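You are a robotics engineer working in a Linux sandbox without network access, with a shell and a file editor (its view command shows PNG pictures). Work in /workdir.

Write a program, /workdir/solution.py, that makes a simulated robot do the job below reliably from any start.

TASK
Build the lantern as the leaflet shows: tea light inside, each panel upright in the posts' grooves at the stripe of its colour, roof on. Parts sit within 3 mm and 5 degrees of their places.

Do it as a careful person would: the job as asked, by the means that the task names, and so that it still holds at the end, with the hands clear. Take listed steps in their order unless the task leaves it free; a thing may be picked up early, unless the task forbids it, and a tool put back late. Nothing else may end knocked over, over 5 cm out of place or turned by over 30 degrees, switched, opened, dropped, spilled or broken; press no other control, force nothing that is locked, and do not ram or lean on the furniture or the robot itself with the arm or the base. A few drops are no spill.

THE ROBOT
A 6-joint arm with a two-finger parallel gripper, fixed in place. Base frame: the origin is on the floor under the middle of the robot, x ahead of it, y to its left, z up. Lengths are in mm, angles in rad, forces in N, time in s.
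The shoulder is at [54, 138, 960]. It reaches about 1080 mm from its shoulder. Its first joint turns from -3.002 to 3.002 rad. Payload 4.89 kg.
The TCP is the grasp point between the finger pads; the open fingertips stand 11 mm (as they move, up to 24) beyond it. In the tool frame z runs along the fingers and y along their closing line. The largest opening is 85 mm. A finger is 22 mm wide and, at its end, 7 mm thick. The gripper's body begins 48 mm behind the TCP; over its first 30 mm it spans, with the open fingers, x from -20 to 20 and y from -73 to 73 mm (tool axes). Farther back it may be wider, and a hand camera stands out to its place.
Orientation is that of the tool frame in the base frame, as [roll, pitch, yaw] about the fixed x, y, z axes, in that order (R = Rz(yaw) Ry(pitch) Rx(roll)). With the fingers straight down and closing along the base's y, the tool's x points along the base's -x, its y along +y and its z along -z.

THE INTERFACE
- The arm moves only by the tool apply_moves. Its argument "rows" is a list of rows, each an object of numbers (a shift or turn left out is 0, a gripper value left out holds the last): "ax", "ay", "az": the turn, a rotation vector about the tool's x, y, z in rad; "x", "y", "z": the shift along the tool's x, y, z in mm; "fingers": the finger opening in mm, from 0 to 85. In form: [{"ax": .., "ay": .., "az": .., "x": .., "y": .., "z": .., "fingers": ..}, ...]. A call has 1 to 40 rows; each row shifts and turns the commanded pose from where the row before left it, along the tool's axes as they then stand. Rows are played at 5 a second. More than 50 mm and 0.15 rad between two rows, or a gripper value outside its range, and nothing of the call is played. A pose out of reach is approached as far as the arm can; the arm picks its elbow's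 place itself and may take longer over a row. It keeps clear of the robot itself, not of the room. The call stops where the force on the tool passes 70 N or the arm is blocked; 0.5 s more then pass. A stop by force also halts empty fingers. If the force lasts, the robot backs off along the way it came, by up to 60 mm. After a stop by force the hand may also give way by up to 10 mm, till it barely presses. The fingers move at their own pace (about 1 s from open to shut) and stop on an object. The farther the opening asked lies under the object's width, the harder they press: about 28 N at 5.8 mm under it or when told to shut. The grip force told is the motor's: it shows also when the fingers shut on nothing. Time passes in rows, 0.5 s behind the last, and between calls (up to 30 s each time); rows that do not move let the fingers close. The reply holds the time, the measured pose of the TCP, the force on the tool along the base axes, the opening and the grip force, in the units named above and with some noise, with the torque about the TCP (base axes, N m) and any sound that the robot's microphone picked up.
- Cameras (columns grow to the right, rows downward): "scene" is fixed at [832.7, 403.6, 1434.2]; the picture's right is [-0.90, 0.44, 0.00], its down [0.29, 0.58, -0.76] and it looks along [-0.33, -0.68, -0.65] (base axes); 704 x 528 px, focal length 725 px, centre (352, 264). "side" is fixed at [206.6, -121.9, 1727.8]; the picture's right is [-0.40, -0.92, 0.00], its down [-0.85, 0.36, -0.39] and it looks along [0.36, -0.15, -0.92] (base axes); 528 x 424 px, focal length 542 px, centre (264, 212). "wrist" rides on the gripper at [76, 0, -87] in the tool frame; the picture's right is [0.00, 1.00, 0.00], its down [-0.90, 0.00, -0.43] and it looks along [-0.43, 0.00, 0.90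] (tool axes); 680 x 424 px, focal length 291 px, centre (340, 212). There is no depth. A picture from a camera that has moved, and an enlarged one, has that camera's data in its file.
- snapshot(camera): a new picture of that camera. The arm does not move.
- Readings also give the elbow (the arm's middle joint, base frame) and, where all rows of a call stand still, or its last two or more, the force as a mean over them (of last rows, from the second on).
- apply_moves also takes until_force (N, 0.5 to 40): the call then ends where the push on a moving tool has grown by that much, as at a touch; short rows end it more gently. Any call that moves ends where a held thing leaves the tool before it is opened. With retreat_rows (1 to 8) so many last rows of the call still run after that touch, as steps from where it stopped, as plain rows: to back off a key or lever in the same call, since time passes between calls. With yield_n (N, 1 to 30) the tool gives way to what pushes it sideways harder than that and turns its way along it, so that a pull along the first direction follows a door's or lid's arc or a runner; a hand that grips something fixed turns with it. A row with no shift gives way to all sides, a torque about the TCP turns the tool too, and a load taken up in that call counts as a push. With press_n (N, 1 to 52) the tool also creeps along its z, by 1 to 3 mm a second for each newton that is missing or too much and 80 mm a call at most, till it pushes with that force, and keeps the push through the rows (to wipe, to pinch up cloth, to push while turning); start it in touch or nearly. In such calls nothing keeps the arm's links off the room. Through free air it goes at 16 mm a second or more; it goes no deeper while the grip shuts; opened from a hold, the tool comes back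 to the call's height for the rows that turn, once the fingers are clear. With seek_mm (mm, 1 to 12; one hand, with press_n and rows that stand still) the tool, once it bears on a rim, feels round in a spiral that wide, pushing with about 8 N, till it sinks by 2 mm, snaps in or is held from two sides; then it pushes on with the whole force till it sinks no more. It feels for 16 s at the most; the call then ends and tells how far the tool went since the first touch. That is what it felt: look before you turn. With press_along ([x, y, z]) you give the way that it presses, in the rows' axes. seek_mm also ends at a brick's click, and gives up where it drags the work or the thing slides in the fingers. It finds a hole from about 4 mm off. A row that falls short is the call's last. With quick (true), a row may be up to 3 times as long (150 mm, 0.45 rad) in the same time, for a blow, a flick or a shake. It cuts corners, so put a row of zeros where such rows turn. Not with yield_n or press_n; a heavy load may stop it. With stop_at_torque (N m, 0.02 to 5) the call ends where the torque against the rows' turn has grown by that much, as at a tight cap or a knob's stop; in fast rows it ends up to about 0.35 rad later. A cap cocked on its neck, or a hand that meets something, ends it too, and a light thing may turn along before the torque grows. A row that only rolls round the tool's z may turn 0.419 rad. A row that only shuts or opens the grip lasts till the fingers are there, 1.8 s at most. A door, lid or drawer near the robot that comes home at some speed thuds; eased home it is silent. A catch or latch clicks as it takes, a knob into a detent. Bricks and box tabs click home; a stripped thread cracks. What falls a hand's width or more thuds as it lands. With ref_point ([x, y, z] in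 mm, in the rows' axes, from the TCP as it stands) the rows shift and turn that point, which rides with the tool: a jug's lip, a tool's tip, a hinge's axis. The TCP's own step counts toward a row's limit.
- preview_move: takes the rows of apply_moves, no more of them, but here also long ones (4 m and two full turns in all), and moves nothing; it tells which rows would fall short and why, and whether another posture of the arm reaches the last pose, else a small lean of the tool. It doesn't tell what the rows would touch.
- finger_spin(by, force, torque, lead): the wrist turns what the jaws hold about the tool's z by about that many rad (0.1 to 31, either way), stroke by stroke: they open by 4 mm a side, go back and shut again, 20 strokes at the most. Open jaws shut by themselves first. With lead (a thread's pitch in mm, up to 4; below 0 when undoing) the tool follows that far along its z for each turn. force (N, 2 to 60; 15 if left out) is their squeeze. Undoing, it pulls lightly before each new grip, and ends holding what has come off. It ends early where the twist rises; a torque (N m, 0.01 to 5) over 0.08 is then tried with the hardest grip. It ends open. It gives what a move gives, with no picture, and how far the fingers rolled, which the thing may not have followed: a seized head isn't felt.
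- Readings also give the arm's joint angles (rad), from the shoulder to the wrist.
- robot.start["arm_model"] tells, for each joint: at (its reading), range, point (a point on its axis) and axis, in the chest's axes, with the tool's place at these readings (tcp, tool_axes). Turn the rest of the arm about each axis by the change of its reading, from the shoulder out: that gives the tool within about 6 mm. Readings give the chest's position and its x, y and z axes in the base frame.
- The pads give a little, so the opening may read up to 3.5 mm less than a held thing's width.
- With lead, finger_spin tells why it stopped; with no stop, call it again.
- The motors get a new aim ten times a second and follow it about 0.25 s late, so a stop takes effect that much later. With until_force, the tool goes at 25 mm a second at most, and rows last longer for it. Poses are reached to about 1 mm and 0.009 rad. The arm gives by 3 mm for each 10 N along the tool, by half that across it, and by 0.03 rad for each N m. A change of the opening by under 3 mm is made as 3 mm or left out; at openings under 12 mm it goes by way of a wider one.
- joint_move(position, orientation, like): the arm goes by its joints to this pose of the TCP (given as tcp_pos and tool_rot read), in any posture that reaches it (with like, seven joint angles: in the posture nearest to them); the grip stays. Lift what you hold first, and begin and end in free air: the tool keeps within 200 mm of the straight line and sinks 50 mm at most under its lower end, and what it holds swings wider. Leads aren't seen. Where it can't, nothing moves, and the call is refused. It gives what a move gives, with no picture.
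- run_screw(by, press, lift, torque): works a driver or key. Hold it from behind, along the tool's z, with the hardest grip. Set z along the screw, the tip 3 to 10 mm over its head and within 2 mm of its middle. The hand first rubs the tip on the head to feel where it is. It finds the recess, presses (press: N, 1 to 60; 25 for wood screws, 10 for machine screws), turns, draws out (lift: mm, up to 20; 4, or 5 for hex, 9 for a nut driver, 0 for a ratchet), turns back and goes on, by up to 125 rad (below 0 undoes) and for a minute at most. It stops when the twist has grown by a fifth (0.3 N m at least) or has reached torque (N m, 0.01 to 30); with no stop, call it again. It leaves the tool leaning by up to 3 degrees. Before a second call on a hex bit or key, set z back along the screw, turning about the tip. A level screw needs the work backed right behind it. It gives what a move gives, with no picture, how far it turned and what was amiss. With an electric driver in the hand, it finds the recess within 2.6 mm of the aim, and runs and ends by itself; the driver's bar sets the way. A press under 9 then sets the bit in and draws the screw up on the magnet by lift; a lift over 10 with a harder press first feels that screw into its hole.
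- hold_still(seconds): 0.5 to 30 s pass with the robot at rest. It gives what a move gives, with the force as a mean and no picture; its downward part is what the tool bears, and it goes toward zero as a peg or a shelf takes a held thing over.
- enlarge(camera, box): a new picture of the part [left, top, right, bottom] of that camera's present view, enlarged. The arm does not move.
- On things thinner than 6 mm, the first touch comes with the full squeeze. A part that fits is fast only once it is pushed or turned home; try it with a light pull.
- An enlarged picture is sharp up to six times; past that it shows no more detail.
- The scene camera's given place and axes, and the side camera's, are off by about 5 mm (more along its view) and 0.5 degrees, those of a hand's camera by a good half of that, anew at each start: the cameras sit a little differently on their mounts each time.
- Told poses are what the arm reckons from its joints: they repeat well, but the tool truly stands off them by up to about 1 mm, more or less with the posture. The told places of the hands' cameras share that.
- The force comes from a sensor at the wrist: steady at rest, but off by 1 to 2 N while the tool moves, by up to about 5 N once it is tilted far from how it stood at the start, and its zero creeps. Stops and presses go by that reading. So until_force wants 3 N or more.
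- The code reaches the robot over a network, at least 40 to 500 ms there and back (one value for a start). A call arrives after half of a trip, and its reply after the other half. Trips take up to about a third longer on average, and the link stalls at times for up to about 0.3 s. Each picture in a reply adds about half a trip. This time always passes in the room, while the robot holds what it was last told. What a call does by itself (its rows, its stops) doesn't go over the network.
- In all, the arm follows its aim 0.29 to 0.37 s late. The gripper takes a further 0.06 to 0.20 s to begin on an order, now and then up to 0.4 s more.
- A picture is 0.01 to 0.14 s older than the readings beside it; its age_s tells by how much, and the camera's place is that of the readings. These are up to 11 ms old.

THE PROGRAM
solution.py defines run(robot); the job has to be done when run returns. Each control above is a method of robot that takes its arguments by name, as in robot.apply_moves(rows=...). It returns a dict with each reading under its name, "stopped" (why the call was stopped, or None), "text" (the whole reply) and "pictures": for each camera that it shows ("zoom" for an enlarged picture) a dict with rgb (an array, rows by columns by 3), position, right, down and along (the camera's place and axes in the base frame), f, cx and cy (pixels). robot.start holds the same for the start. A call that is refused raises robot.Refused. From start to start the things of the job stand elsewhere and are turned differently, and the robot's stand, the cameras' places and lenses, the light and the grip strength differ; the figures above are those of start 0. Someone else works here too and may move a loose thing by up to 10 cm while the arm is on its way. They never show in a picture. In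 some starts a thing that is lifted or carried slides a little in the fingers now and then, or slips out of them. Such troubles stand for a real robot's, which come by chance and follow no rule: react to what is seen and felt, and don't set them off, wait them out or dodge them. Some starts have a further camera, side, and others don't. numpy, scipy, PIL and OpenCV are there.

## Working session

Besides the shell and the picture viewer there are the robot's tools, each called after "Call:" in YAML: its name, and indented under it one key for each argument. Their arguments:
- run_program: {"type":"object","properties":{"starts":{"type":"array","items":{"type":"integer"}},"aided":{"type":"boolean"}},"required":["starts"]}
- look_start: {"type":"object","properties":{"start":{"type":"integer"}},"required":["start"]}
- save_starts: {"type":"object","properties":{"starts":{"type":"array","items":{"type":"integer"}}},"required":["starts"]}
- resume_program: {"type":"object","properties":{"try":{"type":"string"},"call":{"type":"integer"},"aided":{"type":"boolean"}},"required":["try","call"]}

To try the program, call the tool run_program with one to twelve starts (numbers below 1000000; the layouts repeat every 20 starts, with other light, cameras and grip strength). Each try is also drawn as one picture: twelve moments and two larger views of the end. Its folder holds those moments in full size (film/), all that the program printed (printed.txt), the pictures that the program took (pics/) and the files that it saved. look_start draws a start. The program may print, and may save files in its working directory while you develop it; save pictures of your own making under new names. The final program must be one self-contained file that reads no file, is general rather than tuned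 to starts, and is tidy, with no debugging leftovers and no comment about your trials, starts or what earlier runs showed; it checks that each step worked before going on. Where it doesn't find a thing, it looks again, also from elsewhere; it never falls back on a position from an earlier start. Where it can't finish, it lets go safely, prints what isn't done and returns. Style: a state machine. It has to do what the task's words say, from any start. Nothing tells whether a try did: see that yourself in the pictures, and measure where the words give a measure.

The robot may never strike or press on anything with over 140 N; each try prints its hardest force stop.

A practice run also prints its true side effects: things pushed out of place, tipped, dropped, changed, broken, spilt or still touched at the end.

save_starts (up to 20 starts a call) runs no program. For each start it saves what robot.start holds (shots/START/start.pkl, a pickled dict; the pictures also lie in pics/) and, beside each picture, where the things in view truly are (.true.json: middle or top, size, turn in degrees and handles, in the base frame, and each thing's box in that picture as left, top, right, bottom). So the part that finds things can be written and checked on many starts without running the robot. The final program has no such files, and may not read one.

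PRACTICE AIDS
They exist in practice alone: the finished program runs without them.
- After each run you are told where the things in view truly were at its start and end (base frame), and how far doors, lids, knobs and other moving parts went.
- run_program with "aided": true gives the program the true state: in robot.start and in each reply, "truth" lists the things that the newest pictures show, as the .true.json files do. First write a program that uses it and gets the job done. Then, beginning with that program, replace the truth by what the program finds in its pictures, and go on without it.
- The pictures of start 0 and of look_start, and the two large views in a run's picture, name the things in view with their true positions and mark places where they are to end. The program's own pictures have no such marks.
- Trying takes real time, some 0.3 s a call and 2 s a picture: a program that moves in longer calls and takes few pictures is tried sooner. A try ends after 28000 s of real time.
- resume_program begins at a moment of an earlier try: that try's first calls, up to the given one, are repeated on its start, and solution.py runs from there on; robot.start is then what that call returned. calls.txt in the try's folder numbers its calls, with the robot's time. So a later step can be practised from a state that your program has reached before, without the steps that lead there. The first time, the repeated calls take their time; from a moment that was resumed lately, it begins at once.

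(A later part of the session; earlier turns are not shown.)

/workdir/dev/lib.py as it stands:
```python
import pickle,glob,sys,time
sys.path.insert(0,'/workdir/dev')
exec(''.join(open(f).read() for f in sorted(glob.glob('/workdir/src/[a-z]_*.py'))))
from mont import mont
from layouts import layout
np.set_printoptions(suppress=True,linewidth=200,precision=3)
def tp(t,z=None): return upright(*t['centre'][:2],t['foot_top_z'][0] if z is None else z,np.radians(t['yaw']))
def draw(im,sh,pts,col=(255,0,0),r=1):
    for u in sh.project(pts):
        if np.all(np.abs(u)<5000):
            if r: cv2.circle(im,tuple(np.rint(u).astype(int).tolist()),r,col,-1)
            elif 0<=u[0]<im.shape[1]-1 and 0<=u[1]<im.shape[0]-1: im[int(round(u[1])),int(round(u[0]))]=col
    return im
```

```bash
cd /workdir && cat src/f_job.py
```

```text
# ---------------------------------------------------------------- the job

GOOD_FIT, FAIR_FIT = 0.55, 0.42
SURVEY_HEIGHT, CARRY_HEIGHT, EMPTY_HEIGHT = 365, 280, 215       # of the tool, over the table
# For each try with a part, how far the aim lies off its seat.
NUDGES = [(0, 0), (0, 0), (0, 0), (0, 1.2), (0, -1.2), (1.2, 0), (-1.2, 0), (0, 0)]
SLIDES = grid(0, 0, np.arange(-3, 30, 0.5), 0, 0, 0)


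class Job:
    """A state machine: each state is a method that returns the next one."""

    def __init__(self, robot):
        self.robot, self.arm = robot, Arm(robot)
        self.posts, self.panels = [Post() for _ in POST_SLOTS], [Panel() for _ in PANEL_SLOTS]
        for part, slot in zip(self.posts + self.panels, POST_SLOTS + PANEL_SLOTS):
            part.slot, part.stored = slot, True
        self.parts = [TeaLight(), *self.posts, *self.panels, Roof()]
        self.lantern, self.holder = Lantern(self.parts), Holder(self.parts)
        self.table = self.part = self.grip = self.seat = None
        self.gripped = self.held = None     # the part's pose in the tool frame: as taken, and as last seen
        self.troubles = 0

    def run(self):
        state = self.find_base
        while state:
            try:
                state = state()
            except (Trouble, self.robot.Refused) as trouble:
                print(f"{state.__name__}: {trouble}")
                self.troubles += 1
                state = self.after_trouble(state)

    def after_trouble(self, state):
        self.arm.aim = self.arm.pose
        if state in (self.finish, self.put_back):
            return self.finish if state == self.put_back else None
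        if self.troubles < len(NUDGES):
            return self.recover
        return self.put_back if self.held is not None and self.grips_part() else self.finish

    # -- finding things

    def solids(self, *without):
        things = [thing for thing in (self.lantern, self.holder) if thing.pose is not None and thing not in without]
        return [solid for thing in things for solid in carried(thing.pose, thing.shape.solids)]

    def viewpoints(self, point, height):
        """Poses that overlook the table round a point."""
        home = upright(point[0], point[1], height, self.arm.homeward(point))
        for shift in [(70, 0), (-60, 170), (-60, -170), (170, 170), (170, -170), (-130, 0)]:
            spot = place(home, (*shift, 0))
            yield self.arm.within_reach(downward(*spot, self.arm.homeward(spot)), height - point[2])

    def spot(self, shot, shape, near, radius, level):
        """The pose of a thing that shows in this picture, standing at this level, or None.

        It has to show at the same place from a step aside too, which its likeness on the leaflet does not.
        """
        arm = self.arm
        loose = dict(rise=4, lean=0.05) if level > self.table else {}
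        for score, guess in search(shot, shape.pattern, level, near, radius, shape.yaws, 3 if shape is TEA_LIGHT else 4):
            if score > 0.45:
                points = place(guess, shape.edges[:, 0])
                quality, pose = measure(arm.look(points, 30), shape, guess, 24 if len(shape.yaws) > 10 else 12, **loose)
                if quality > GOOD_FIT:
                    aside = np.copysign(80, place(inverse(arm.aim), origin(pose))[1])
                    arm.move(arm.within_reach(arm.aim @ frame((0, aside, 0)), 0))
                    quality, again = measure(arm.look(points, 30), shape, pose, 4, **loose)
                    if quality > GOOD_FIT and gap(pose, again)[0] < 5 + 3 * bool(loose):
                        return again
        return None

    def find(self, thing, perch=None):
        """Looks for a thing from one viewpoint after the other: on the table, and at this level on the lantern."""
        near = origin(self.lantern.pose if thing.pose is None else thing.pose)
        places = [(origin(self.lantern.pose), 70, self.table + perch)] if perch else []
        height = self.table + SURVEY_HEIGHT + 50 * (self.held is not None)
        for viewpoint in self.viewpoints((*near[:2], self.table), height):
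            self.arm.travel(viewpoint, self.table + CARRY_HEIGHT)
            shot = self.arm.look()
            for where in [*places, (near, 480, self.table)]:
                pose = self.spot(shot, thing.shape, *where)
                if pose is not None:
                    thing.pose = pose
                    return
        raise Trouble(f"the {thing.name} is not to be seen")

    def overlook(self, tool, aside=0):
        """Brings the open hand over a tool pose, to where the present part shows well."""
        view = self.arm.within_reach(lifted(tool, self.part.view) @ frame((0, aside, 0)), self.part.view)
        near = length((origin(view) - origin(self.arm.aim))[:2]) < 100 and gap(view, self.arm.aim)[1] < 0.6
        self.arm.travel(view, view[2, 3] if near else self.table + EMPTY_HEIGHT, self.part.opening)

    def examine(self, guess, grip, solids, asides, rise=0):
        """The best (quality, pose) of the present part near the guess, from as many sides as it takes."""
        results = []
        for aside in asides:
            self.overlook(guess @ grip, aside)
            results.append(self.part.measure(self.arm, guess, solids, rise))
            if results[-1][0] > GOOD_FIT:
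                break
        return best_of(results)

    def follow(self, thing, shot, slack, covers=()):
        """Measures the lantern or the holder anew; tells whether it still stands about where it did."""
        guess = upright(*thing.pose[:2, 3], self.table, yaw_of(thing.pose))
        quality, pose = measure(shot, thing.shape, guess, slack, covers, lean=0.005 * (thing is self.lantern))
        if quality > FAIR_FIT:
            thing.pose = pose
        return quality > FAIR_FIT

    # -- planning

    def plan(self, part):
        """The easiest (pose, grip, seat) for a part that the arm reaches with room for the hand."""
        arm = self.arm
        others = [other for other in self.parts if other.stored and other is not part]
        solids = self.solids(self.holder) + [solid for other in others
                                             for solid in carried(self.holder.pose @ other.slot, other.shape.solids)]
        takes = [(part.pose @ turn, grip) for turn in part.alike for grip in part.grips]
        takes = [(pose, grip, min(clearance(pose @ grip, part.opening, solids), 20)) for pose, grip in takes]

        def effort(option):
            (pose, grip, room), seat = option
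            taking, giving = pose @ grip, self.lantern.pose @ seat @ grip
            return abs(arm.roll(taking)) + 0.4 * abs(arm.roll(giving)) + 12 * (np.pi - lean_of(grip)) - 0.3 * room

        for (pose, grip, _), seat in sorted(product(takes, part.seats(self.lantern)), key=effort):
            taking, giving = pose @ grip, self.lantern.pose @ seat @ grip
            if arm.reaches(taking, lifted(taking, 45), giving, lifted(giving, part.depth + 40)):
                return pose, grip, seat
        raise Trouble(f"the {part.name} is out of reach")

    @property
    def target(self):
        """Where the present part belongs in the room."""
        return self.lantern.pose @ self.seat

    @property
    def goal(self):
        """Where the present try takes it."""
        return self.target @ upright(*NUDGES[self.troubles % len(NUDGES)])

    def holding(self, pose):
        """The tool pose that puts the held part at this pose."""
        return pose @ inverse(self.held)

    def over_seat(self, height):
        return self.holding(lifted(self.goal, self.part.depth + height))

    def raised(self, tool, level):
        """The tool pose lifted till the held part's foot is at this level over the table."""
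        foot = (tool @ self.held)[2, 3]
        return self.arm.within_reach(lifted(tool, self.table + level - foot), tool[2, 3] - foot)

    def crosses_holder(self, goal):
        way = np.linspace(origin(self.arm.aim), origin(goal), 20)
        return np.linalg.norm((way - origin(self.holder.pose))[:, :2], axis=1).min() < 230

    # -- watching the held part

    def grips_part(self):
        return max(self.part.width - 3.5, self.part.squeeze + 1.2) < self.arm.width < self.part.width + 1.5

    def measure_held(self, guess, slips, play):
        """Measures how the part sits in the fingers, where it may have slid and swung between the pads."""
        arm, part = self.arm, self.part
        poses = [arm.pose @ self.held, arm.pose @ self.gripped, lifted(arm.pose @ self.gripped, -20)]
        shot = arm.look(np.vstack([place(pose, part.shape.edges[:, 0]) for pose in poses]), 10)
        pivot = downward(*place(shot.tool, (0, 0, 8)), yaw_of(shot.tool))
        quality, pose = part.measure_held(shot, shot.tool @ guess, pivot, slips, play)
        if quality < 0.4 or not self.grips_part():
            raise Trouble(f"the {part.name} does not sit in the fingers as it did")
        return inverse(shot.tool) @ pose

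    def lantern_below(self):
        shot = self.arm.look(place(self.lantern.pose, self.lantern.shape.edges[:, 0]), 10)
        return self.follow(self.lantern, shot, 6, carried(shot.tool @ self.held, self.part.shape.solids))

    # -- states

    def find_base(self):
        """Finds the base, and with it the table's height, first in the scene camera's picture."""
        start = origin(self.arm.aim)
        levels = self.arm.root[2] - np.arange(80, 381, 30)
        scene = Shot(self.robot.snapshot(camera="scene")["pictures"]["scene"])
        found = [search(scene, BASE.pattern, level, self.arm.root + (480, 0, 0), 640, BASE.yaws, 4, 1)[0] for level in levels]
        top = max(score for score, _ in found)
        near = np.mean([origin(pose) for score, pose in found if score > top - 0.05], axis=0)
        height = max(start[2], near[2] + SURVEY_HEIGHT)
        for viewpoint in self.viewpoints(near, height):
            self.arm.travel(viewpoint, height)
            shot = self.arm.look()
            self.arm.wood = shot.wood_chroma()
            found = [search(shot, BASE.pattern, level, near, 400, BASE.yaws, 3, 1)[0] for level in levels]
            found = sorted(found, key=lambda item: -item[0])[:3]
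            if found[0][0] > 0.6:
                close = self.arm.look(place(found[0][1], BASE.edges[:, 0]), 30)
                quality, pose = best_of(measure(close, BASE, guess, 10, rise=30) for _, guess in found)
                if quality > GOOD_FIT:
                    self.lantern.pose, self.table = pose, pose[2, 3]
                    return self.calibrate
        raise Trouble("the base is not to be seen")

    def calibrate(self):
        """Finds how the hand camera sits from views of the base at several angles."""
        arm, base = self.arm, self.lantern.pose
        deck, shots = place(base, (0, 0, DECK)), []
        for yaw, roll, pitch in [(-1.75, 0, 0), (0, 0.38, 0), (0, 0, -0.42), (0, 0, 0), (0, -0.38, 0), (1.75, 0, 0)]:
            view = downward(*deck, arm.homeward(deck) + yaw) @ frame(turn=(roll, pitch, 0)) @ frame((15, 0, -150))
            arm.travel(view, self.table)
            shots.append(arm.look(place(base, BASE.edges[:, 0]), 25))
            base = measure(shots[-1], BASE, base, 16, rise=3)[1] if len(shots) == 1 else base
        mount = arm.mount
        for reaches in [(8, 6, 4, 3, 2), (1.5, 1, 0.7, 0.5, 0.5)]:
            for shot in shots:
                shot.eye = shot.told @ mount
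            views = [(shot, shot.sees(place(base, BASE.edges[:, 0]))) for shot in shots]

            def model(x):
                return moved(base @ frame(x[:3], x[3:6]), BASE.edges), [s.eye @ frame(x[6:9], x[9:]) for s in shots]

            x, quality = adjust(views, model, [10, 10, 10, 0, 0, 0.03, 3, 3, 3, 0.006, 0.006, 0.006], reaches)
            base, mount = base @ frame(x[:3], x[3:6]), mount @ frame(x[6:9], x[9:])
        colours, share = matched_colours(shots[3], [place(base @ side, STRIPE) for side in SIDES])
        if quality < 0.88 or share < 0.5:
            raise Trouble("the base does not look as it should")
        arm.mount, self.lantern.pose, self.table = mount, base, base[2, 3]
        self.lantern.sides = dict(zip(colours, SIDES))
        return self.survey

    def survey(self):
        """Finds the holder and which colour each panel in it has."""
        self.find(self.holder)
        middle = origin(self.holder.pose)
        view = downward(*middle[:2], self.table + CARRY_HEIGHT, self.arm.homeward(middle)) @ frame((30, 0, 0))
        self.arm.travel(self.arm.within_reach(view, CARRY_HEIGHT - PANEL_HEIGHT), self.table + CARRY_HEIGHT)
        shot = self.arm.look(place(self.holder.pose, self.holder.shape.edges[:, 0]), 15)
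        there = self.follow(self.holder, shot, 12)
        faces = grid(np.arange(-36, 37, 6), (-1.5, 1.5), (103, 107))
        colours, share = matched_colours(shot, [place(self.holder.pose @ panel.slot, faces) for panel in self.panels],
                                         self.solids())
        if not there or share < 0.3:
            raise Trouble("the holder does not look as it should")
        for panel, colour in zip(self.panels, colours):
            panel.colour = colour
        return self.choose

    def choose(self):
        """Takes up the next part in the leaflet's order, the farthest post first."""
        def order(part):
            if isinstance(part, Post):
                return 1, -length(origin(self.holder.pose @ part.slot) - self.arm.root)
            if isinstance(part, Panel):
                return 2, COLOURS.index(part.colour)
            return 0 if isinstance(part, TeaLight) else 3, 0

        self.part, self.troubles = min((part for part in self.parts if part.seat is None), key=order, default=None), 0
        return self.approach if self.part else self.finish

    def approach(self):
        """Goes over the part and measures it from close by."""
        part = self.part
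        if part.stored:
            part.pose = self.holder.pose @ part.slot
        elif part.pose is None:
            self.find(part, part.perch if part.astray else None)
        pose, grip, _ = self.plan(part)
        if part.stored:
            self.overlook(pose @ grip)
            if not self.follow(self.holder, self.arm.look(), 8):
                self.find(self.holder)
            pose = self.holder.pose @ part.slot @ inverse(part.pose) @ pose
        quality, pose = self.examine(pose, grip, self.solids(self.holder), (0, 35, -35))
        if quality < GOOD_FIT:
            part.pose, part.stored = None, part.slot is not None
            raise Trouble(f"the {part.name} is not where it was")
        part.pose = pose
        return self.grasp

    def grasp(self):
        """Takes the part and lifts it free."""
        arm, part = self.arm, self.part
        part.pose, grip, self.seat = self.plan(part)
        self.grip, tool = grip, part.pose @ grip
        self.overlook(tool)
        arm.move(part.pose @ frame((0, 0, 43)) @ grip)
        if not arm.feel(tool, force=8) and not (part.astray and gap(arm.pose, tool)[0] < 5):
            raise Trouble("the fingers met something")
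        arm.grip(part.squeeze)
        if not self.grips_part():
            raise Trouble(f"the fingers missed the {part.name}")
        part.knocked = False
        miss = inverse(arm.pose) @ tool
        self.gripped = self.held = frame(origin(miss) * (1, 0, 1), turn_of(miss) * (0, 1, 0)) @ inverse(grip)
        if not arm.feel(part.pose @ frame((0, 0, 24)) @ grip, force=15):
            raise Trouble(f"the {part.name} does not come free")
        return self.withdraw if part.astray else self.carry

    def carry(self):
        """Takes the part over its seat, clear of everything that stands on the way."""
        arm, part = self.arm, self.part
        over = self.over_seat(0) @ frame((-part.stand_off, 0, 0))
        level = 62 if isinstance(part, TeaLight) and not self.crosses_holder(over) else EAVES + 35
        arm.move(self.raised(arm.aim, level), self.raised(over, level))
        part.stored = False
        return self.lower

    def lower(self):
        """Measures the part in the fingers and brings it down to a little over its seat."""
        self.held = self.measure_held(self.gripped, self.part.slips, self.part.play)
        if isinstance(self.part, Post):
            self.held = self.arm.align(self.held, self.gripped)
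        if not self.lantern_below():
            self.find(self.lantern)
            raise Trouble("the lantern is not where it was")
        self.arm.move(self.over_seat(32))
        if not self.arm.feel(self.over_seat(14), force=6):
            raise Trouble(f"the {self.part.name} met something")
        return self.enter

    def enter(self):
        """Measures once more from close by and leads the part to the mouth of its seat, or into it."""
        arm, part = self.arm, self.part
        self.held = self.measure_held(self.held, SLIDES, np.multiply(part.play, (0, 0, 1, 0, 0, 0)))
        if not part.stand_off and not self.lantern_below():
            raise Trouble("the lantern does not show as it should")
        first, *further = map(self.holding, part.way_in(self.goal))
        if not arm.feel(first, force=6):
            raise Trouble(f"the {part.name} met something")
        arm.trim(place(self.held, part.entry_point))
        if further and not arm.feel(*further, force=4, pace=3):
            raise Trouble(f"the {part.name} does not enter")
        return self.thread if isinstance(part, Panel) else self.insert

    def thread(self):
        """Makes sure that both edges of a panel run in their grooves."""
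        arm, part = self.arm, self.part
        part.knocked = False
        if gap(self.measure_held(self.held, part.slips, part.play), self.held)[1] > 0.06:
            raise Trouble(f"the {part.name} caught on a post")
        if not arm.feel(*map(self.holding, part.sway(self.goal)), force=4, pace=2.5):
            raise Trouble(f"the {part.name} met something")
        free = arm.push
        if not arm.feel(self.holding(lifted(self.goal, 25)), force=4, pace=4) or arm.push > free + 1.5:
            raise Trouble(f"the {part.name} binds between the posts")
        return self.insert

    def insert(self):
        """Feels the part down into its seat."""
        arm, part = self.arm, self.part
        end = lifted(self.goal, part.let_go)
        if arm.feel(self.holding(lifted(end, -4 if part.stand_off else -0.5)), force=5, pace=4) and part.stand_off:
            raise Trouble(f"the {part.name} finds nothing to rest on")
        if (arm.pose @ self.held)[2, 3] > end[2, 3] + 2.5:
            raise Trouble(f"the {part.name} does not go in")
        return self.release

    def release(self):
        self.arm.grip(self.part.opening)
        self.held = None
        return self.inspect

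    def inspect(self):
        """Draws back and looks whether the part sits in its place."""
        part = self.part
        if part.astray and not part.stand_off:
            self.overlook(self.target @ self.grip)
            if not self.follow(self.lantern, self.arm.look(), 6):
                self.find(self.lantern)
        asides = (45, -45, 20) if isinstance(part, Panel) else (0, 35, -35)
        quality, pose = self.examine(self.target, self.grip, self.solids(), asides, rise=3)
        x, y, z = origin(inverse(self.target) @ pose)
        if quality < FAIR_FIT or np.hypot(x, y) > 3 or z > 4 or lean_of(pose) > 0.07:
            part.astray, part.pose = True, pose if quality > GOOD_FIT else None
            part.stored = part.pose is None and part.slot is not None
            raise Trouble(f"the {part.name} does not sit in its place")
        part.seat = self.seat
        return self.choose

    def recover(self):
        """Takes the step up again after a trouble."""
        arm, part = self.arm, self.part
        if part is None:
            return self.survey if self.lantern.sides else self.find_base
        if self.held is not None and self.grips_part():
            part.knocked = True
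            return self.withdraw
        if arm.width < part.opening - 3:
            arm.grip(part.opening)
        if self.held is None:
            return self.approach
        self.held, part.astray = None, True
        return self.inspect

    def withdraw(self):
        """Draws the held part gently out of its seat, so that nothing is lifted with it."""
        rise = self.over_seat(10)[2, 3] - self.arm.aim[2, 3]
        if rise > 0 and not self.arm.feel(lifted(self.arm.aim, rise), force=3, pace=3):
            raise Trouble(f"the {self.part.name} sticks")
        return self.carry

    def put_back(self):
        """Sets the held part down where it was taken."""
        arm, home = self.arm, self.holding(self.part.pose)
        self.withdraw()
        arm.move(self.raised(arm.aim, EAVES + 35), self.raised(home, EAVES + 35), lifted(home, 50))
        arm.feel(home, force=5)
        return self.finish

    def finish(self):
        """Lets go, takes the hand clear and tells how far the job is."""
        arm = self.arm
        missing = [part.name for part in self.parts if part.seat is None]
        print(f"Not done: {', '.join(missing)}." if missing else "The lantern is built.")
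        if self.held is not None:
            arm.grip(self.part.opening)
        arm.move(arm.within_reach(lifted(arm.aim, 100 if missing else 60), 150))


def run(robot):
    Job(robot).run()
```

```bash
cd /workdir && cat src/c_parts.py src/d_arm.py src/e_parts.py
```

```text
# ---------------------------------------------------------------- the things' shapes

class Shape(NamedTuple):
    """A thing's model, with its origin in the middle of its underside."""
    edges: np.ndarray
    solids: list
    pattern: list = []
    yaws: np.ndarray = np.zeros(1)
    marks: list = []            # (colour, points) that tell it from things with like edges


def block(half_x, half_y, bottom, top, x=0, y=0, yaw=0):
    return upright(x, y, (bottom + top) / 2, yaw), (half_x, half_y, (top - bottom) / 2)


def oblong(x0, x1, y0, y1, z, spacing):
    return lines([(x0, y0, z), (x1, y0, z), (x1, y1, z), (x0, y1, z)], spacing, closed=True)


def uprights(places, bottom, top, spacing):
    return np.concatenate([lines([(x, y, bottom), (x, y, top)], spacing) for x, y in places])


def disc(radius, bottom, top):
    return [block(0.96 * radius, 0.26 * radius, bottom, top, yaw=yaw) for yaw in np.arange(6) * np.pi / 6]


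def combined(shape, members):
    """A shape together with further shapes, given as (pose, shape)."""
    return shape._replace(
        edges=np.concatenate([shape.edges, *(moved(pose, other.edges[::3]) for pose, other in members)]),
        solids=shape.solids + [solid for pose, other in members for solid in carried(pose, other.solids)],
        pattern=shape.pattern + [(colours, place(pose, inside), place(pose, outside))
                                 for pose, other in members for colours, inside, outside in other.pattern])


COLOURS = ("yellow", "blue", "pink", "green")
SIDES = [upright(yaw=k * QUARTER) for k in range(4)]
DECK, RECESS_FLOOR, SOCKET_FLOOR, SOCKET = 24.0, 18.0, 8.0, 44.87
POST_HEIGHT, PANEL_HEIGHT, PANEL_HALF = 126.0, 109.0, 40.5
EAVES = SOCKET_FLOOR + POST_HEIGHT

STRIPE = grid(57, (-20, 0, 20), DECK)
BASE = Shape(
    edges=np.concatenate([ring(19.6, DECK, 32), all_round(np.concatenate([
        oblong(49.95, 64.1, -29.85, 29.85, DECK + 0.2, 3.1),
        oblong(SOCKET - 9.23, SOCKET + 9.23, SOCKET - 9.23, SOCKET + 9.23, DECK, 3.5),
        lines([(63.8, 30, DECK), (63.8, 63.8, DECK), (30, 63.8, DECK)], 3.1)]))]),
    solids=[block(63, 63, 0, DECK - 0.2)],
    pattern=[(("white",), circle(31, DECK), fourfold(grid(80, (-45, 0, 45), DECK)))]
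    + [(COLOURS, place(side, STRIPE), place(side, [(38, -12, DECK), (38, 12, DECK), (57, -48, DECK), (57, 48, DECK)]))
       for side in SIDES],
    yaws=np.radians(np.arange(0, 90, 9)))

TEA_LIGHT = Shape(
    edges=np.concatenate([ring(18.75, 16.5, 64), ring(19.05, 0.6, 64)]),
    solids=disc(18.5, 0, 15.5),
    pattern=[(("cream",), circle(13, 17), circle(29, 9)), (("flame",), grid(0, 0, (23, 26)), circle(14, 17))],
    marks=[("flame", grid((-1, 1), (-1, 1), (22, 25, 28)))])

ROOF = Shape(
    edges=np.concatenate([ring(11.9, 48.3, 24), all_round(lines([(59.8, -59.8, 11), (59.8, 59.8, 11), (16, 16, 27)], 4))]),
    solids=[block(59, 59, 0, 10.5), block(35, 35, 0, 19), *disc(11.5, 30, 47.5)],
    pattern=[(("white",), fourfold(grid(50, (-50, -25, 0, 25), 14)), fourfold(grid(73, (-45, -15, 15, 45), 11))),
             (("brown",), circle(5, 48, 4), circle(36, 19))],
    yaws=BASE.yaws)

# PLAIN_POST is what a post shows whichever way it is turned; its grooves are on its +x and +y faces.
PLAIN_POST = Shape(
    edges=np.concatenate([uprights(grid((-9, 9), (-9, 9)), 3, POST_HEIGHT - 3, 5)] + [
        all_round(lines([(half, groove, z), (half, half, z), (groove, half, z)], 1.2))
        for half, groove, z in [(7.8, 3.1, POST_HEIGHT), (9, 1.9, POST_HEIGHT - 3), (9, 1.9, 3)]]),
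    solids=[block(8.9, 8.9, 0, POST_HEIGHT - 3.2), block(7.7, 7.7, 0, POST_HEIGHT - 0.1)],
    pattern=[(("brown",), grid((-4, 4), (-4, 4), (100, 120)), grid((-28, 28), 0, POST_HEIGHT))])
GROOVE = np.concatenate([
    lines([(x, y, POST_HEIGHT) for x, y in [(7.8, -3.05), (4.05, -3.05), (4.05, 3.05), (7.8, 3.05)]], 1.2),
    uprights([(9, -1.85), (9, 1.85)], 3, POST_HEIGHT - 3, 10)])
POST = PLAIN_POST._replace(edges=np.concatenate([PLAIN_POST.edges, GROOVE, moved(SIDES[1], GROOVE)]))

PANEL = Shape(
    edges=np.concatenate([
        uprights(grid((-PANEL_HALF, PANEL_HALF), (-1.5, 1.5)), 0, PANEL_HEIGHT, 6),
        *(lines([(-PANEL_HALF, y, PANEL_HEIGHT), (PANEL_HALF, y, PANEL_HEIGHT)], 4) for y in (-1.5, 1.5)),
        *(lines([(x, -1, z), (x, 1, z)], 0.3) for x, z in grid((-PANEL_HALF, PANEL_HALF), (0, PANEL_HEIGHT)))]),
    solids=[block(PANEL_HALF - 0.1, 1.4, 0.1, PANEL_HEIGHT - 0.1)],
    pattern=[(COLOURS, grid((-32, 0, 32), 0, (97, 105)), grid((-56, 56), 0, 103))])

HOLDER = Shape(oblong(-83, 83, -97, 97, 26, 5), [block(82.5, 96.5, 0, 25.5)], [], np.radians(np.arange(0, 360, 6)))
POST_SLOTS = [upright(-61, y, 8) for y in (-75, -25, 25, 75)]
PANEL_SLOTS = [frame((29, y, 8), (0.033, 0, 0)) for y in (-60, -20, 20, 60)]


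# ---------------------------------------------------------------- the arm

LOW_MARGINS = np.array([0.1, 0.1, 0, 0.35, 0.1, 0.1, 0.25])     # kept from the joints' limits
HIGH_MARGINS = np.array([0.1, 0.1, 0, 0.02, 0.1, 0.1, 0.25])


class Trouble(Exception):
    """A step did not work out."""


def downward(x=0, y=0, z=0, yaw=0, tilt=0):
    """The tool pointing down with its camera towards yaw, tilted away from the camera's side."""
    return upright(x, y, z, yaw) @ frame(turn=(np.pi, 0, 0)) @ frame(turn=(0, -tilt, 0))


def wrapped(angle):
    return (angle + np.pi) % (2 * np.pi) - np.pi


class Arm:
    """Moves the tool through poses and takes pictures with the hand camera."""

    def __init__(self, robot):
        start = robot.start
        self.robot, self.reading = robot, start
        self.joints = {key: np.array(value, float) for key, value in start["arm_model"].items()}
        self.chest = from_axes(start["chest position"], start["chest axes"])
        self.rest = self.chest @ from_axes(self.joints["tcp"], self.joints["tool_axes"])
        self.root = place(self.chest, self.joints["point"][0])
        self.aim = from_axes(start["tcp_pos"], self.rest[:3, :3].T)
        self.camera = Shot(start["pictures"]["wrist"])
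        self.lens = inverse(self.aim) @ self.camera.told
        self.mount = np.eye(4)      # how the camera truly sits, from its told pose
        self.offset = np.eye(4)     # where the last picture puts the tool, from its told pose
        self.wood = None

    @property
    def pose(self):
        turn = Rotation.from_euler("xyz", self.reading["tool_rot"]).as_rotvec()
        return frame(self.reading["tcp_pos"], turn) @ self.offset

    @property
    def width(self):
        return self.reading["grip_width"]

    @property
    def push(self):
        """How hard the tool is pushed upwards."""
        return self.reading["force"][2]

    def homeward(self, point):
        """The yaw that points from here to the robot."""
        return np.arctan2(self.root[1] - point[1], self.root[0] - point[0])

    def roll(self, pose):
        """About how far the wrist is rolled from its middle at this pose."""
        return wrapped(self.homeward(origin(pose)) - yaw_of(pose) - 0.25)

    def posture(self, pose):
        """The joint angles for this pose, or None if the arm cannot take it at ease."""
        at, (low, high) = self.joints["at"], self.joints["range"].T
        angles = at.copy()
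        angles[0] += wrapped(self.homeward(origin(pose)) - self.homeward(origin(self.rest)))
        angles[-1] = self.roll(pose)
        for _ in range(25):
            link, pivots, axes = self.chest, [], []
            for point, axis, turn in zip(self.joints["point"], self.joints["axis"], angles - at):
                pivots.append(place(link, point))
                axes.append(link[:3, :3] @ axis)
                link = link @ frame(point, axis * turn) @ frame(-point)
            tool = link @ inverse(self.chest) @ self.rest
            error = np.r_[origin(pose) - origin(tool), 300 * turn_of(pose @ inverse(tool))]
            if length(error) < 0.5:
                angles[-1] = wrapped(angles[-1])
                at_ease = (angles >= low + LOW_MARGINS) & (angles <= high - HIGH_MARGINS)
                return angles if at_ease.all() else None
            slopes = np.c_[np.cross(axes, origin(tool) - np.array(pivots)), 300 * np.array(axes)]
            step = slopes @ np.linalg.solve(slopes.T @ slopes + 100 * np.eye(6), error)
            angles += step / max(1, abs(step).max() / 0.4)
        return None

    def reaches(self, *poses):
        return all(self.posture(pose) is not None for pose in poses)

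    def within_reach(self, pose, below):
        """The pose, leant to or from the robot as far as needed, about the point this far below it."""
        pivot = upright(*origin(lifted(pose, -below)), self.homeward(origin(pose)))
        for lean in sorted(np.arange(-10, 16) * 0.04, key=abs):
            leant = pivot @ frame(turn=(0, lean, 0)) @ inverse(pivot) @ pose
            if self.reaches(leant):
                return leant
        raise Trouble("a place is out of reach")

    def rows_to(self, goal, pace):
        """Rows along a straight line, turning the way round that the wrist allows."""
        start = self.aim
        swing = wrapped(self.homeward(origin(goal)) - self.homeward(origin(start))) + self.roll(start) - self.roll(goal)
        tilt = turn_of(inverse(upright(yaw=swing) @ start) @ goal)
        way = origin(goal) - origin(start)
        count = int(max(length(way) / pace, (abs(swing) + length(tilt)) / min(0.14, pace / 100))) + 1
        rows = []
        for share in np.arange(1, count + 1) / count:
            pose = upright(yaw=swing * share) @ start @ frame(turn=tilt * share)
            pose[:3, 3] = origin(start) + way * share
            step = inverse(self.aim) @ pose
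            shift, turn = origin(step).round(1), turn_of(step).round(3)
            self.aim = self.aim @ frame(shift, turn)
            rows.append(dict(zip(("x", "y", "z", "ax", "ay", "az"), np.r_[shift, turn].tolist())))
        return rows

    def play(self, rows, **options):
        """Plays rows and keeps the commanded pose in step; tells whether all were played."""
        for first in range(0, len(rows), 40):
            self.reading = self.robot.apply_moves(rows=rows[first:first + 40], **options)
            if self.reading["stopped"]:
                self.aim = self.pose
                return False
        distance, angle = gap(self.aim, self.pose)
        trust = 0.1 if distance < 1.5 and angle < 0.012 else 1.0 if distance > 6 or angle > 0.05 else 0.3
        drift = inverse(self.aim) @ self.pose
        self.aim = self.aim @ frame(trust * origin(drift), trust * turn_of(drift))
        return True

    def move(self, *goals, pace=45, opening=None):
        """Goes through free air, with a short rest at each goal."""
        rows = [row for goal in goals for row in self.rows_to(goal, pace) + [{"x": 0.0}]]
        if opening is not None:
            rows[0]["fingers"] = opening
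        if not self.play(rows) or gap(self.pose, goals[-1])[0] > 6:
            raise Trouble(f"the arm did not get there ({self.reading['stopped']})")

    def feel(self, *goals, force, pace=5):
        """Goes slowly through the goals; tells whether it met nothing on the way."""
        return self.play([row for goal in goals for row in self.rows_to(goal, pace)], until_force=force)

    def trim(self, point):
        """Makes the next move take out the error that this point of the tool now has."""
        self.aim = frame(place(self.pose, point) - place(self.aim, point)) @ self.aim

    def travel(self, goal, height, opening=None):
        """Goes to the goal by way of this height."""
        distance, angle = gap(self.aim, goal)
        if distance < 4 and angle < 0.04 and (opening is None or abs(opening - self.width) < 3):
            return
        corners = [self.within_reach(lifted(pose, height - pose[2, 3]), 0)
                   for pose in (self.aim, goal) if pose[2, 3] < height - 1]
        self.move(*corners, goal, opening=opening)

    def grip(self, opening):
        self.play([{"fingers": opening}, {"x": 0.0}])

    def look(self, points=None, margin=0):
        """A picture of the hand camera, enlarged to these points and margin mm round them."""
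        if points is None:
            picture = self.robot.snapshot(camera="wrist")["pictures"]["wrist"]
        else:
            self.camera.eye = self.pose @ self.lens @ self.mount
            pixels, size = self.camera.project(points), self.camera.size
            pads = margin * self.camera.scale(points)[:, None]
            low, high = (pixels - pads).min(0).clip(0, size), (pixels + pads).max(0).clip(0, size)
            span = size * np.clip(((high - low) / size).max(), 1 / 6, 1)
            corner = ((low + high - span) / 2).clip(0, size - span)
            box = np.r_[corner, corner + span].round().astype(int).tolist()
            picture = self.robot.enlarge(camera="wrist", box=box)["pictures"]["zoom"]
        shot = Shot(picture, self.mount, self.wood)
        shot.tool = shot.told @ inverse(self.lens)
        shot.covers = carried(shot.tool, self.hand())
        change = inverse(self.pose) @ shot.tool
        self.offset, self.aim = self.offset @ change, self.aim @ change
        return shot

    def align(self, seen, gripped):
        """Corrects the camera's mount by a held part, which lies centred and square between the pads.

        Returns the part's pose in the tool frame as the corrected camera sees it.
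        """
        error = seen @ inverse(gripped)
        correction = frame(origin(error) * (0, -0.6, 0), turn_of(error) * (-0.6, 0, -0.6))
        self.mount = inverse(self.lens) @ correction @ self.lens @ self.mount
        return correction @ seen

    def hand(self):
        """The gripper as boxes in the tool frame."""
        half = self.width / 2
        return [block(14, 42, -130, -50)] + [solid for side in (-1, 1) for solid in (
            block(12.5, 8, -20, 25, y=side * (half + 8)), block(20, 26, -90, -18, y=side * (half + 27)))]


def clearance(tool, opening, solids):
    """How far the hand stays from these boxes."""
    half = opening / 2
    balls = np.array([(0, 0, -105, 40), (82, 0, -97, 24), (-45, 0, -100, 22), (0, 0, -165, 48),
                      *[(x, side * y, z, radius) for side in (-1, 1) for x, y, z, radius in [
                          (-5, half + 4, 18, 6), (5, half + 4, 18, 6), (0, half + 4, 0, 12),
                          (0, half + 22, -28, 11), (0, half / 2 + 40, -50, 12), (0, half / 4 + 52, -70, 13)]]])
    centres = place(tool, balls[:, :3])
    return min((np.min(np.linalg.norm((abs(place(inverse(pose), centres)) - size).clip(0), axis=1) - balls[:, 3])
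                for pose, size in solids), default=np.inf)


# ---------------------------------------------------------------- the parts

FINE = (1.2, 0.8, 0.5, 0.4)     # mm within which a close fit looks for edges, round by round


class Part:
    """A loose part. Grips are tool poses in its frame, seats its poses in the base's frame."""
    slot = None                 # its pose in the holder, if it comes in one
    stored = False              # whether it stands there
    pose = None                 # its pose in the room, as last seen
    seat = None                 # its pose in the lantern, once it is there
    colour = None
    knocked = False             # whether it has met something since it was taken
    astray = False              # whether it has left the fingers anywhere but in its seat
    perch = None                # the level at which it may come to rest on the lantern
    alike = [np.eye(4)]         # the turns that leave it the same
    stand_off = 0               # how far it is held aside if it would hide the lantern
    squeeze = 0                 # the opening asked of the fingers that hold it
    let_go = 0                  # how far over its seat the fingers open
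    entry_point = (0, 0, 0)     # the point that enters its seat first

    def measure(self, arm, guess, solids, rise=0):
        """The (quality, pose) of the part where it stands near the guess."""
        shot = arm.look(place(guess, self.shape.edges[:, 0]), 15)
        return measure(shot, self.shape, guess, 10, solids, 5 if self.astray else rise, 0.05 * self.astray)

    def measure_held(self, shot, guess, pivot, slips, play):
        """The (quality, pose) of the part in the fingers, after one of these slips about the pivot."""
        return best_of(fit([shot], self.shape, guess, play, (2, 1.5, *FINE), pivot=pivot, start=start)
                       for start in sweep(shot, self.shape, guess, slips, 1.5, pivot=pivot, count=3))

    def way_in(self, seat):
        """The poses that lead from just over the seat's mouth into it."""
        return [lifted(seat, self.depth + 4)]


class TeaLight(Part):
    name, shape, width, opening, depth, view = "tea light", TEA_LIGHT, 38, 58, DECK - RECESS_FLOOR, 55
    alike = [upright(yaw=yaw) for yaw in np.arange(12) * np.pi / 6]
    grips = [downward(z=28, tilt=tilt) for tilt in (0, -0.25)]
    slips = grid((-1.5, 0, 1.5), (-1, 0, 1), np.arange(-6, 16, 1.5), 0, np.linspace(-0.3, 0.3, 7), 0)
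    play = (1, 1, 20, 0.004, 0.02, 0)
    squeeze, let_go, perch = 33.2, 3, DECK - 3

    def seats(self, lantern):
        return [lifted(turn, RECESS_FLOOR) for turn in self.alike]


class Post(Part):
    name, shape, width, opening, depth, view = "post", POST, 18, 32, DECK - SOCKET_FLOOR, 58
    grips = [downward(z=POST_HEIGHT - 15, yaw=k * QUARTER, tilt=tilt) for k in range(4) for tilt in (0, 0.15, 0.3)]
    slips = grid((-1.5, 0, 1.5), (-0.8, 0, 0.8), np.arange(-12, 37, 1.5), 0, np.linspace(-0.24, 0.24, 41), 0)
    play = (1, 1, 20, 0.004, 0.1, 0.01)

    def seats(self, lantern):
        return lantern.free([side @ upright(-SOCKET, -SOCKET, SOCKET_FLOOR) for side in SIDES])

    def measure(self, arm, guess, solids, rise=0):
        """Measures the post's head and which way its grooves face."""
        shot = arm.look(place(guess, grid((-9, 9), (-9, 9), (100, POST_HEIGHT))), 8)
        leans = np.linspace(-0.03, 0.03, 9)
        spread = (0.3, 0.3, rise, 0.01, 0.01, 0.02)
        start = sweep(shot, PLAIN_POST, guess, grid(0, 0, np.arange(-1, 4 * rise + 0.1) if rise else 0, leans, leans, 0), 1)[0]
        pose = fit([shot], PLAIN_POST, guess, spread, (1.5, *FINE), start=start)[1]
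        grooves = [self.groove_contrast(shot, pose @ side) for side in SIDES]
        side = SIDES[np.argmax(np.add(grooves, np.roll(grooves, -1)))]
        return fit([shot], POST, guess @ side, spread, FINE, start=pose @ side)

    @staticmethod
    def groove_contrast(shot, pose):
        """How much the middle of the +x face, or else of its top edge, differs from both flanks."""
        if place(inverse(pose), origin(shot.eye))[0] > 30:
            xs, zs, flank = 9, np.arange(104, 122, 2), 3.8
        else:
            xs, zs, flank = (5, 5.7, 6.4, 7), POST_HEIGHT, 4.8
        left, middle, right = (shot.tone(place(pose, grid(xs, (y - 0.6, y, y + 0.6), zs))) for y in (-flank, 0, flank))
        return min(length(middle - other) for other in (left, right, (left + right) / 2))


class Panel(Part):
    shape, width, opening, depth, view = PANEL, 3, 20, EAVES - DECK, 70
    alike = SIDES[::2]
    grips = [downward(z=PANEL_HEIGHT - 13)]
    slips = grid(np.arange(-4, 4.1, 0.5), 0, np.arange(-12, 36, 0.5), 0, np.linspace(-0.3, 0.3, 121), 0)
    play = (0.3, 1, 0.3, 0.004, 0.003, 0.01)
    entry_point = (PANEL_HALF, 0, 0)

    @property
    def name(self):
        return f"{self.colour} panel" if self.colour else "panel"

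    def seats(self, lantern):
        return [lantern.sides[self.colour] @ upright(SOCKET, 0, DECK, yaw) for yaw in (QUARTER, -QUARTER)]

    def measure(self, arm, guess, solids, rise=0):
        shot = arm.look(place(guess, grid((-PANEL_HALF, PANEL_HALF), 0, (100, PANEL_HEIGHT))), 8)
        if rise:
            offsets, spread = grid(0, 0, np.arange(-2, 12), 0, 0, 0), (0.3, 0.3, rise, 0.002, 0.003, 0.003)
        else:
            offsets = grid(np.arange(-3, 3.1), 0, 0, np.linspace(-0.08, 0.08, 25), 0, (-0.015, 0, 0.015))
            spread = (1.5, 0.5, 0, 0.04, 0.003, 0.02)
        return fit([shot], PANEL, guess, spread, FINE, solids, start=sweep(shot, PANEL, guess, offsets, 1, solids)[0])

    def measure_held(self, shot, guess, pivot, slips, play):
        guess = fit([shot], PANEL, guess, np.multiply(play, (0, 1, 0, 1, 0, 0.5)), (1.5, 1, 0.7), pivot=pivot)[1]
        shifts, turns = slips[:, :3], slips[:, 3:]
        corners = np.array([(PANEL_HALF, 0, 0), (PANEL_HALF, 0, PANEL_HEIGHT), (-PANEL_HALF, 0, PANEL_HEIGHT)])
        swings = (shifts[:, 0] / 2.5) ** 2 + np.minimum(40 * abs(turns[:, 1]), 2)
        costs = swings * (1 if self.knocked else 3) + 0.01 * abs(shifts[:, 2])
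        traced = trace_strip(shot, self.colour, corners, pivot @ frame(shifts, turns) @ inverse(pivot) @ guess, costs)
        return fit([shot], PANEL, traced, play, FINE, pivot=pivot)

    def way_in(self, seat):
        """One corner goes first and leans its post aside, which makes room for the other."""
        steps = [(-2, 4, 0.1), (-2, -4, 0.1), (1.7, -4, 0.1), (1.7, -7, 0), (0, -12, 0)]
        return [seat @ frame((PANEL_HALF + shift, 0, self.depth + height), (0, tilt, 0)) @ frame((-PANEL_HALF, 0, 0))
                for shift, height, tilt in steps]

    def sway(self, seat):
        """Going down from side to side lets an edge that rides on a groove's lip drop into the groove."""
        return [seat @ frame((0, aside, self.depth - down)) for aside, down in [(2, 20), (-2, 36), (0, 44)]]


class Roof(Part):
    name, shape, width, opening, depth, view = "roof", ROOF, 24, 46, 8, 85
    alike, stand_off, perch = SIDES, 42, EAVES - 4
    grips = [downward(z=55, yaw=yaw, tilt=tilt) for yaw in (0, QUARTER / 2) for tilt in (0, 0.2, 0.4)]
    slips = grid(0, 0, np.arange(-4, 23, 2), 0, np.linspace(-0.2, 0.2, 11), np.linspace(-0.3, 0.3, 31))
    play = (2, 1, 20, 0.01, 0.1, 0.2)

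    def seats(self, lantern):
        return [side @ upright(z=EAVES - self.depth) for side in SIDES]


class Lantern:
    """The base with the parts that are fitted so far."""
    name = "lantern"

    def __init__(self, parts):
        self.parts, self.pose, self.sides = parts, None, {}

    @property
    def shape(self):
        white, *stripes = BASE.pattern
        stripes = [((colour,), *stripe[1:]) for colour, stripe in zip(self.sides, stripes)]
        base = BASE._replace(pattern=[white, *stripes], yaws=HOLDER.yaws)
        return combined(base, [(part.seat, part.shape) for part in self.parts if part.seat is not None])

    def free(self, seats):
        taken = [part.seat for part in self.parts if part.seat is not None]
        return [seat for seat in seats if all(gap(seat, other)[0] > 5 for other in taken)]


class Holder:
    """The holder with the parts that still stand in it."""
    name = "holder"

    def __init__(self, parts):
        self.parts, self.pose = parts, None

    @property
    def shape(self):
        return combined(HOLDER, [(part.slot, part.shape) for part in self.parts if part.stored])


def matched_colours(shot, patches, solids=()):
    """One colour for each patch of points, all different, and the weakest match's share."""
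    shares = np.nan_to_num([[shot.share(colour, patch, solids) for colour in COLOURS] for patch in patches])
    rows, columns = linear_sum_assignment(-shares)
    return [COLOURS[column] for column in columns], shares[rows, columns].min()
```

```bash
cd /workdir && cat dev/old.py dev/replay.py dev/t2.py dev/v.py dev/hook.py; ls runs | tail -30
```

```text
"""old(run, patch): replays a try with the code it was run with; patch(ns) may wrap things first."""
import pickle,sys,io,contextlib,glob,numpy as np,cv2
sys.path.insert(0,'/workdir/dev')
from mont import mont
np.set_printoptions(suppress=True,linewidth=200,precision=3)
class End(Exception): pass
class Replay:
    class Refused(Exception): pass
    def __init__(s,run,upto=None):
        s.start,s.log=pickle.load(open(f'/workdir/runs/{run}/log.pkl','rb'));s.log=s.log[:upto];s.n=0
    def __getattr__(s,k):
        def g(**kw):
            if s.n>=len(s.log) or s.log[s.n][0]!=k: raise End(f'call {s.n+1} {k}')
            s.n+=1;return s.log[s.n-1][2]
        return g
def old(run,patch=None,upto=None):
    ns={};exec(open(f'/workdir/runs/{run}/solution.py').read(),ns);r=ns['R']=Replay(run,upto);job=ns['J']=ns['Job'](r)
    if patch: patch(ns)
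    with contextlib.redirect_stdout(io.StringIO()):
        try: job.run()
        except End: pass
    return ns
def after(ns,cls,name,fn):
    f=getattr(ns[cls],name) if cls else ns[name]
    def g(*a,**k):
        r=f(*a,**k);fn(r,*a,**k);return r
    g.__name__=name
    setattr(ns[cls],name,g) if cls else ns.__setitem__(name,g)
def record(ns):
    ns['FITS']=F=[]
    after(ns,None,'fit',lambda r,shots,shape,guess,spread,reaches,solids=(),pivot=None,start=None:F.append(dict(call=ns['R'].n,sh=shots[0],shape=shape,guess=guess if start is None else start,solids=solids,q=r[0],pose=r[1])))
def overlay(ns,f,gamma=.7,r=1):
    sh=f['sh'];im=(255*(sh.rgb/255)**gamma).astype(np.uint8);pts=f['shape'].edges[:,0]
    seen=sh.sees(ns['place'](f['guess'],pts),[*f['solids'],*ns['carried'](f['guess'],f['shape'].solids)])
    for u in sh.project(ns['place'](f['pose'],pts[seen])):
        if abs(u).max()<3000: cv2.circle(im,tuple(np.rint(u).astype(int).tolist()),r,(255,0,0),-1)
    cv2.putText(im,'%d q%.2f'%(f['call'],f['q']),(4,20),0,.7,(0,255,0),2);return im
def best(ns,call): return max([f for f in ns['FITS'] if f['call']==call],key=lambda f:f['q'])
"""replay(run) feeds a try's logged replies to the present code and records every fit."""
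exec(open('/workdir/dev/lib.py').read())
class End(Exception): pass
class Replay:
    class Refused(Exception): pass
    def __init__(s,run):
        s.start,s.log=pickle.load(open(f'/workdir/runs/{run}/log.pkl','rb')); s.n=0
    def __getattr__(s,k):
        def g(**kw):
            if s.n>=len(s.log) or s.log[s.n][0]!=k: raise End(f'call {s.n+1} {k}')
            s.n+=1; return s.log[s.n-1][2]
        return g
FITS=[];_fit=fit;ROBOT=[None]
def fit(shots,shape,guess,spread,reaches,solids=(),pivot=None,start=None):
    q,p=_fit(shots,shape,guess,spread,reaches,solids,pivot,start);guess=guess if start is None else start
    FITS.append(dict(call=ROBOT[0].n if ROBOT[0] else 0,shots=shots,shape=shape,guess=guess,spread=spread,reaches=reaches,solids=solids,pivot=pivot,q=q,pose=p)); return q,p
def replay(run,quiet=True):
    import io,contextlib
    FITS.clear();ROBOT[0]=r=Replay(run);job=Job(r)
    with contextlib.redirect_stdout(io.StringIO() if quiet else sys.stdout):
        try: job.run()
        except (End,Trouble) as e: print('replay ended',repr(e))
    return job
def overlay(f,guess=False,k=0,gamma=.7):
    sh=f['shots'][k];im=(255*(sh.rgb/255)**gamma).astype(np.uint8)
    pts=f['shape'].edges[:,0];seen=sh.sees(place(f['guess'],pts),[*f['solids'],*carried(f['guess'],f['shape'].solids)])
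    if guess: draw(im,sh,place(f['guess'],pts[seen]),(0,255,255))
    draw(im,sh,place(f["pose"],pts[seen]),r=0 if f["shape"] is PANEL else 1)
    cv2.putText(im,'%d q%.2f'%(f['call'],f['q']),(4,20),0,.7,(0,255,0),2);return im
def best_fits(calls=None):
    out={}
    for f in FITS:
        if calls is None or f['call'] in calls:
            if f['call'] not in out or f['q']>=out[f['call']]['q']: out[f['call']]=f
    return list(out.values())
if __name__=='__main__':
    replay(sys.argv[1],len(sys.argv)>2)
    if len(sys.argv)>2:
        fs=best_fits([int(a) for a in sys.argv[2:]]);mont([overlay(f,True) for f in fs],'/workdir/pics/a.png',min(2 if len(fs)<5 else 3,len(fs)),1 if len(fs)<5 else .8)
exec(open('/workdir/dev/old.py').read())
ims=[]
for run in sys.argv[1:]:
    out=[]
    def patch(ns):
        def fa(r,views,model,spread,reaches,*a):
            if len(views)==6 and reaches[0]<2:
                out.append('q%.2f'%r[1])
                if run==sys.argv[1] and not ims:
                    e,eyes=model(r[0])
                    for (sh,seen),eye in zip(views,eyes):
                        im=sh.rgb.astype(np.uint8)
                        for u in sh.project(e[seen,0],eye): cv2.circle(im,tuple(np.rint(u).astype(int).tolist()),1,(255,0,0),-1)
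                        ims.append(im)
        after(ns,None,'adjust',fa)
        after(ns,None,'matched_colours',lambda r,*a:out.append('c%.2f'%r[1]))
    old(run,patch,90 if run==sys.argv[1] else 24);print(run[4:],' '.join(out))
mont(ims,'pics/a.png',3,.7)
"""v.py RUN:call,.. ... -> overlays of the best fits of those calls"""
exec(open('/workdir/dev/old.py').read())
ims=[]
for a in sys.argv[1:]:
    run,cs=a.split(':');cs=list(map(int,cs.split(',')));ns=old(run,record,max(cs))
    ims+=[overlay(ns,best(ns,c)) for c in cs]
n=len(ims);mont(ims,'/workdir/pics/a.png',min(n,2 if n<5 else 3),1 if n<5 else .7)


# ======== dev hook
import pickle as _pk, traceback as _tb, os as _os
_LOG=[];_FITS=[]
class _Rec:
    def __init__(s,r): s._r=r; s.start=r.start; s.Refused=r.Refused; s.n=0
    def __getattr__(s,k):
        f=getattr(s._r,k)
        def g(**kw):
            r=f(**kw); s.n+=1; _LOG.append((k,kw,r))
            if r.get('stopped'): print('   [%d] STOP'%s.n,r['stopped'].split(';')[0][:110].replace('the force on the tool changed by as much as was asked','touch'),r.get('force'),r.get('grip_width'))
            for key in r:
                if key not in _KEYS and 'times;' not in key and not key.startswith('stopped'): print('   [%d] KEY'%s.n,key,str(r[key])[:200])
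            return r
        return g
_KEYS={'taken','mean force','t','tcp_pos','tool_rot','force','ft_torque','grip_width','finger_force','joint angles','chest position','chest axes','stopped','text','pictures','elbow','truth',"joints allow a turn about the tool's z of"}
_run=run
#<trace
def _wrap(cls,name,after,before=None):
    f=cls.__dict__[name]
    def g(s,*a,**k):
        b=before(s,*a,**k) if before else None
        r=f(s,*a,**k)
        if after: after(s,r,b,*a,**k)
        return r
    g.__name__=name;setattr(cls,name,g)
_JOB=[None]
def _state(n):
    def b(s):
        _JOB[0]=s;print(f"{s.arm.reading['t']:6.1f} {n} {s.part.name if s.part else ''}")
    return b
for _n in 'find_base calibrate survey choose approach grasp carry lower enter thread insert withdraw release recover give_up finish put_back inspect'.split():
    if _n in Job.__dict__: _wrap(Job,_n,None,_state(_n))
def _pm(s,r,b,arm,guess,solids,rise=0):
    d=inverse(guess)@r[1];print('   #%d'%getattr(arm.robot,'n',0),'check' if rise else 'part',round(r[0],2),origin(d).round(1),(turn_of(d)*1000).round())
def _ph(s,r,b,shot,guess,pivot,slips,play):
    c=inverse(pivot)@r[1]@inverse(guess)@pivot
    if slips is SLIDES: print('   slide',round(r[0],2),round(c[2,3],1),'SLID'*bool(abs(c[2,3])>2.5))
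    else: print('   #%d held'%getattr(_JOB[0].robot,'n',0),round(r[0],2),origin(c).round(1),(turn_of(c)*1000).round(),'SLID'*bool(abs(c[2,3])>2.5))
for _c in (Part,TeaLight,Post,Panel,Roof):
    if 'measure' in _c.__dict__: _wrap(_c,'measure',_pm)
    if 'measure_held' in _c.__dict__: _wrap(_c,'measure_held',_ph)
_Q=[0];_measure=measure
def measure(*a,**k):
    r=_measure(*a,**k);_Q[0]=r[0];return r
_wrap(Job,'follow',lambda s,r,b,thing,*a:print('  ',thing.name[0].upper(),round(_Q[0],2),(origin(thing.pose)-b)[:2].round(1),*[int(lean_of(thing.pose)*1000)]*(thing is s.lantern)),lambda s,thing,*a:origin(thing.pose))
_wrap(Job,'find',lambda s,r,b,thing,*a:print('   FOUND',thing.name,round(_Q[0],2),origin(thing.pose).round(),round(np.degrees(yaw_of(thing.pose)))))
_wrap(Job,'thread',lambda s,r,b:print('   drag',s.arm.push))
_wrap(Arm,'grip',lambda s,r,b,o:o or print('   w',s.width,s.reading['finger_force']))
def _rel(s):
    d=inverse(s.lantern.pose@s.seat)@s.arm.pose@s.held;print('   in',origin(d).round(1),(turn_of(d)*1000).round(),s.arm.reading['force'])
_wrap(Job,'release',None,_rel)
#trace>
#EXP
def run(robot):
    np.set_printoptions(suppress=True,linewidth=200,precision=3)
    import io,contextlib
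    out=io.StringIO()
    with contextlib.redirect_stdout(out):
        try: _run(_Rec(robot))
        except Exception: print(_tb.format_exc()[-900:])
    open('out.txt','w').write(out.getvalue()); print(out.getvalue().splitlines()[-1][:200])
    _pk.dump((dict(robot.start),_LOG),open('log.pkl','wb'))
023_start8
023_start9
024_start11
024_start15
024_start16
024_start17
024_start18
024_start19
024_start30
024_start31
024_start32
024_start9
025_start18
025_start19
025_start30
026_start18
026_start19
027_start33
027_start34
028_start33
028_start34
029_start33
030_start40
030_start41
030_start42
030_start43
030_start44
030_start45
030_start46
030_start47
```

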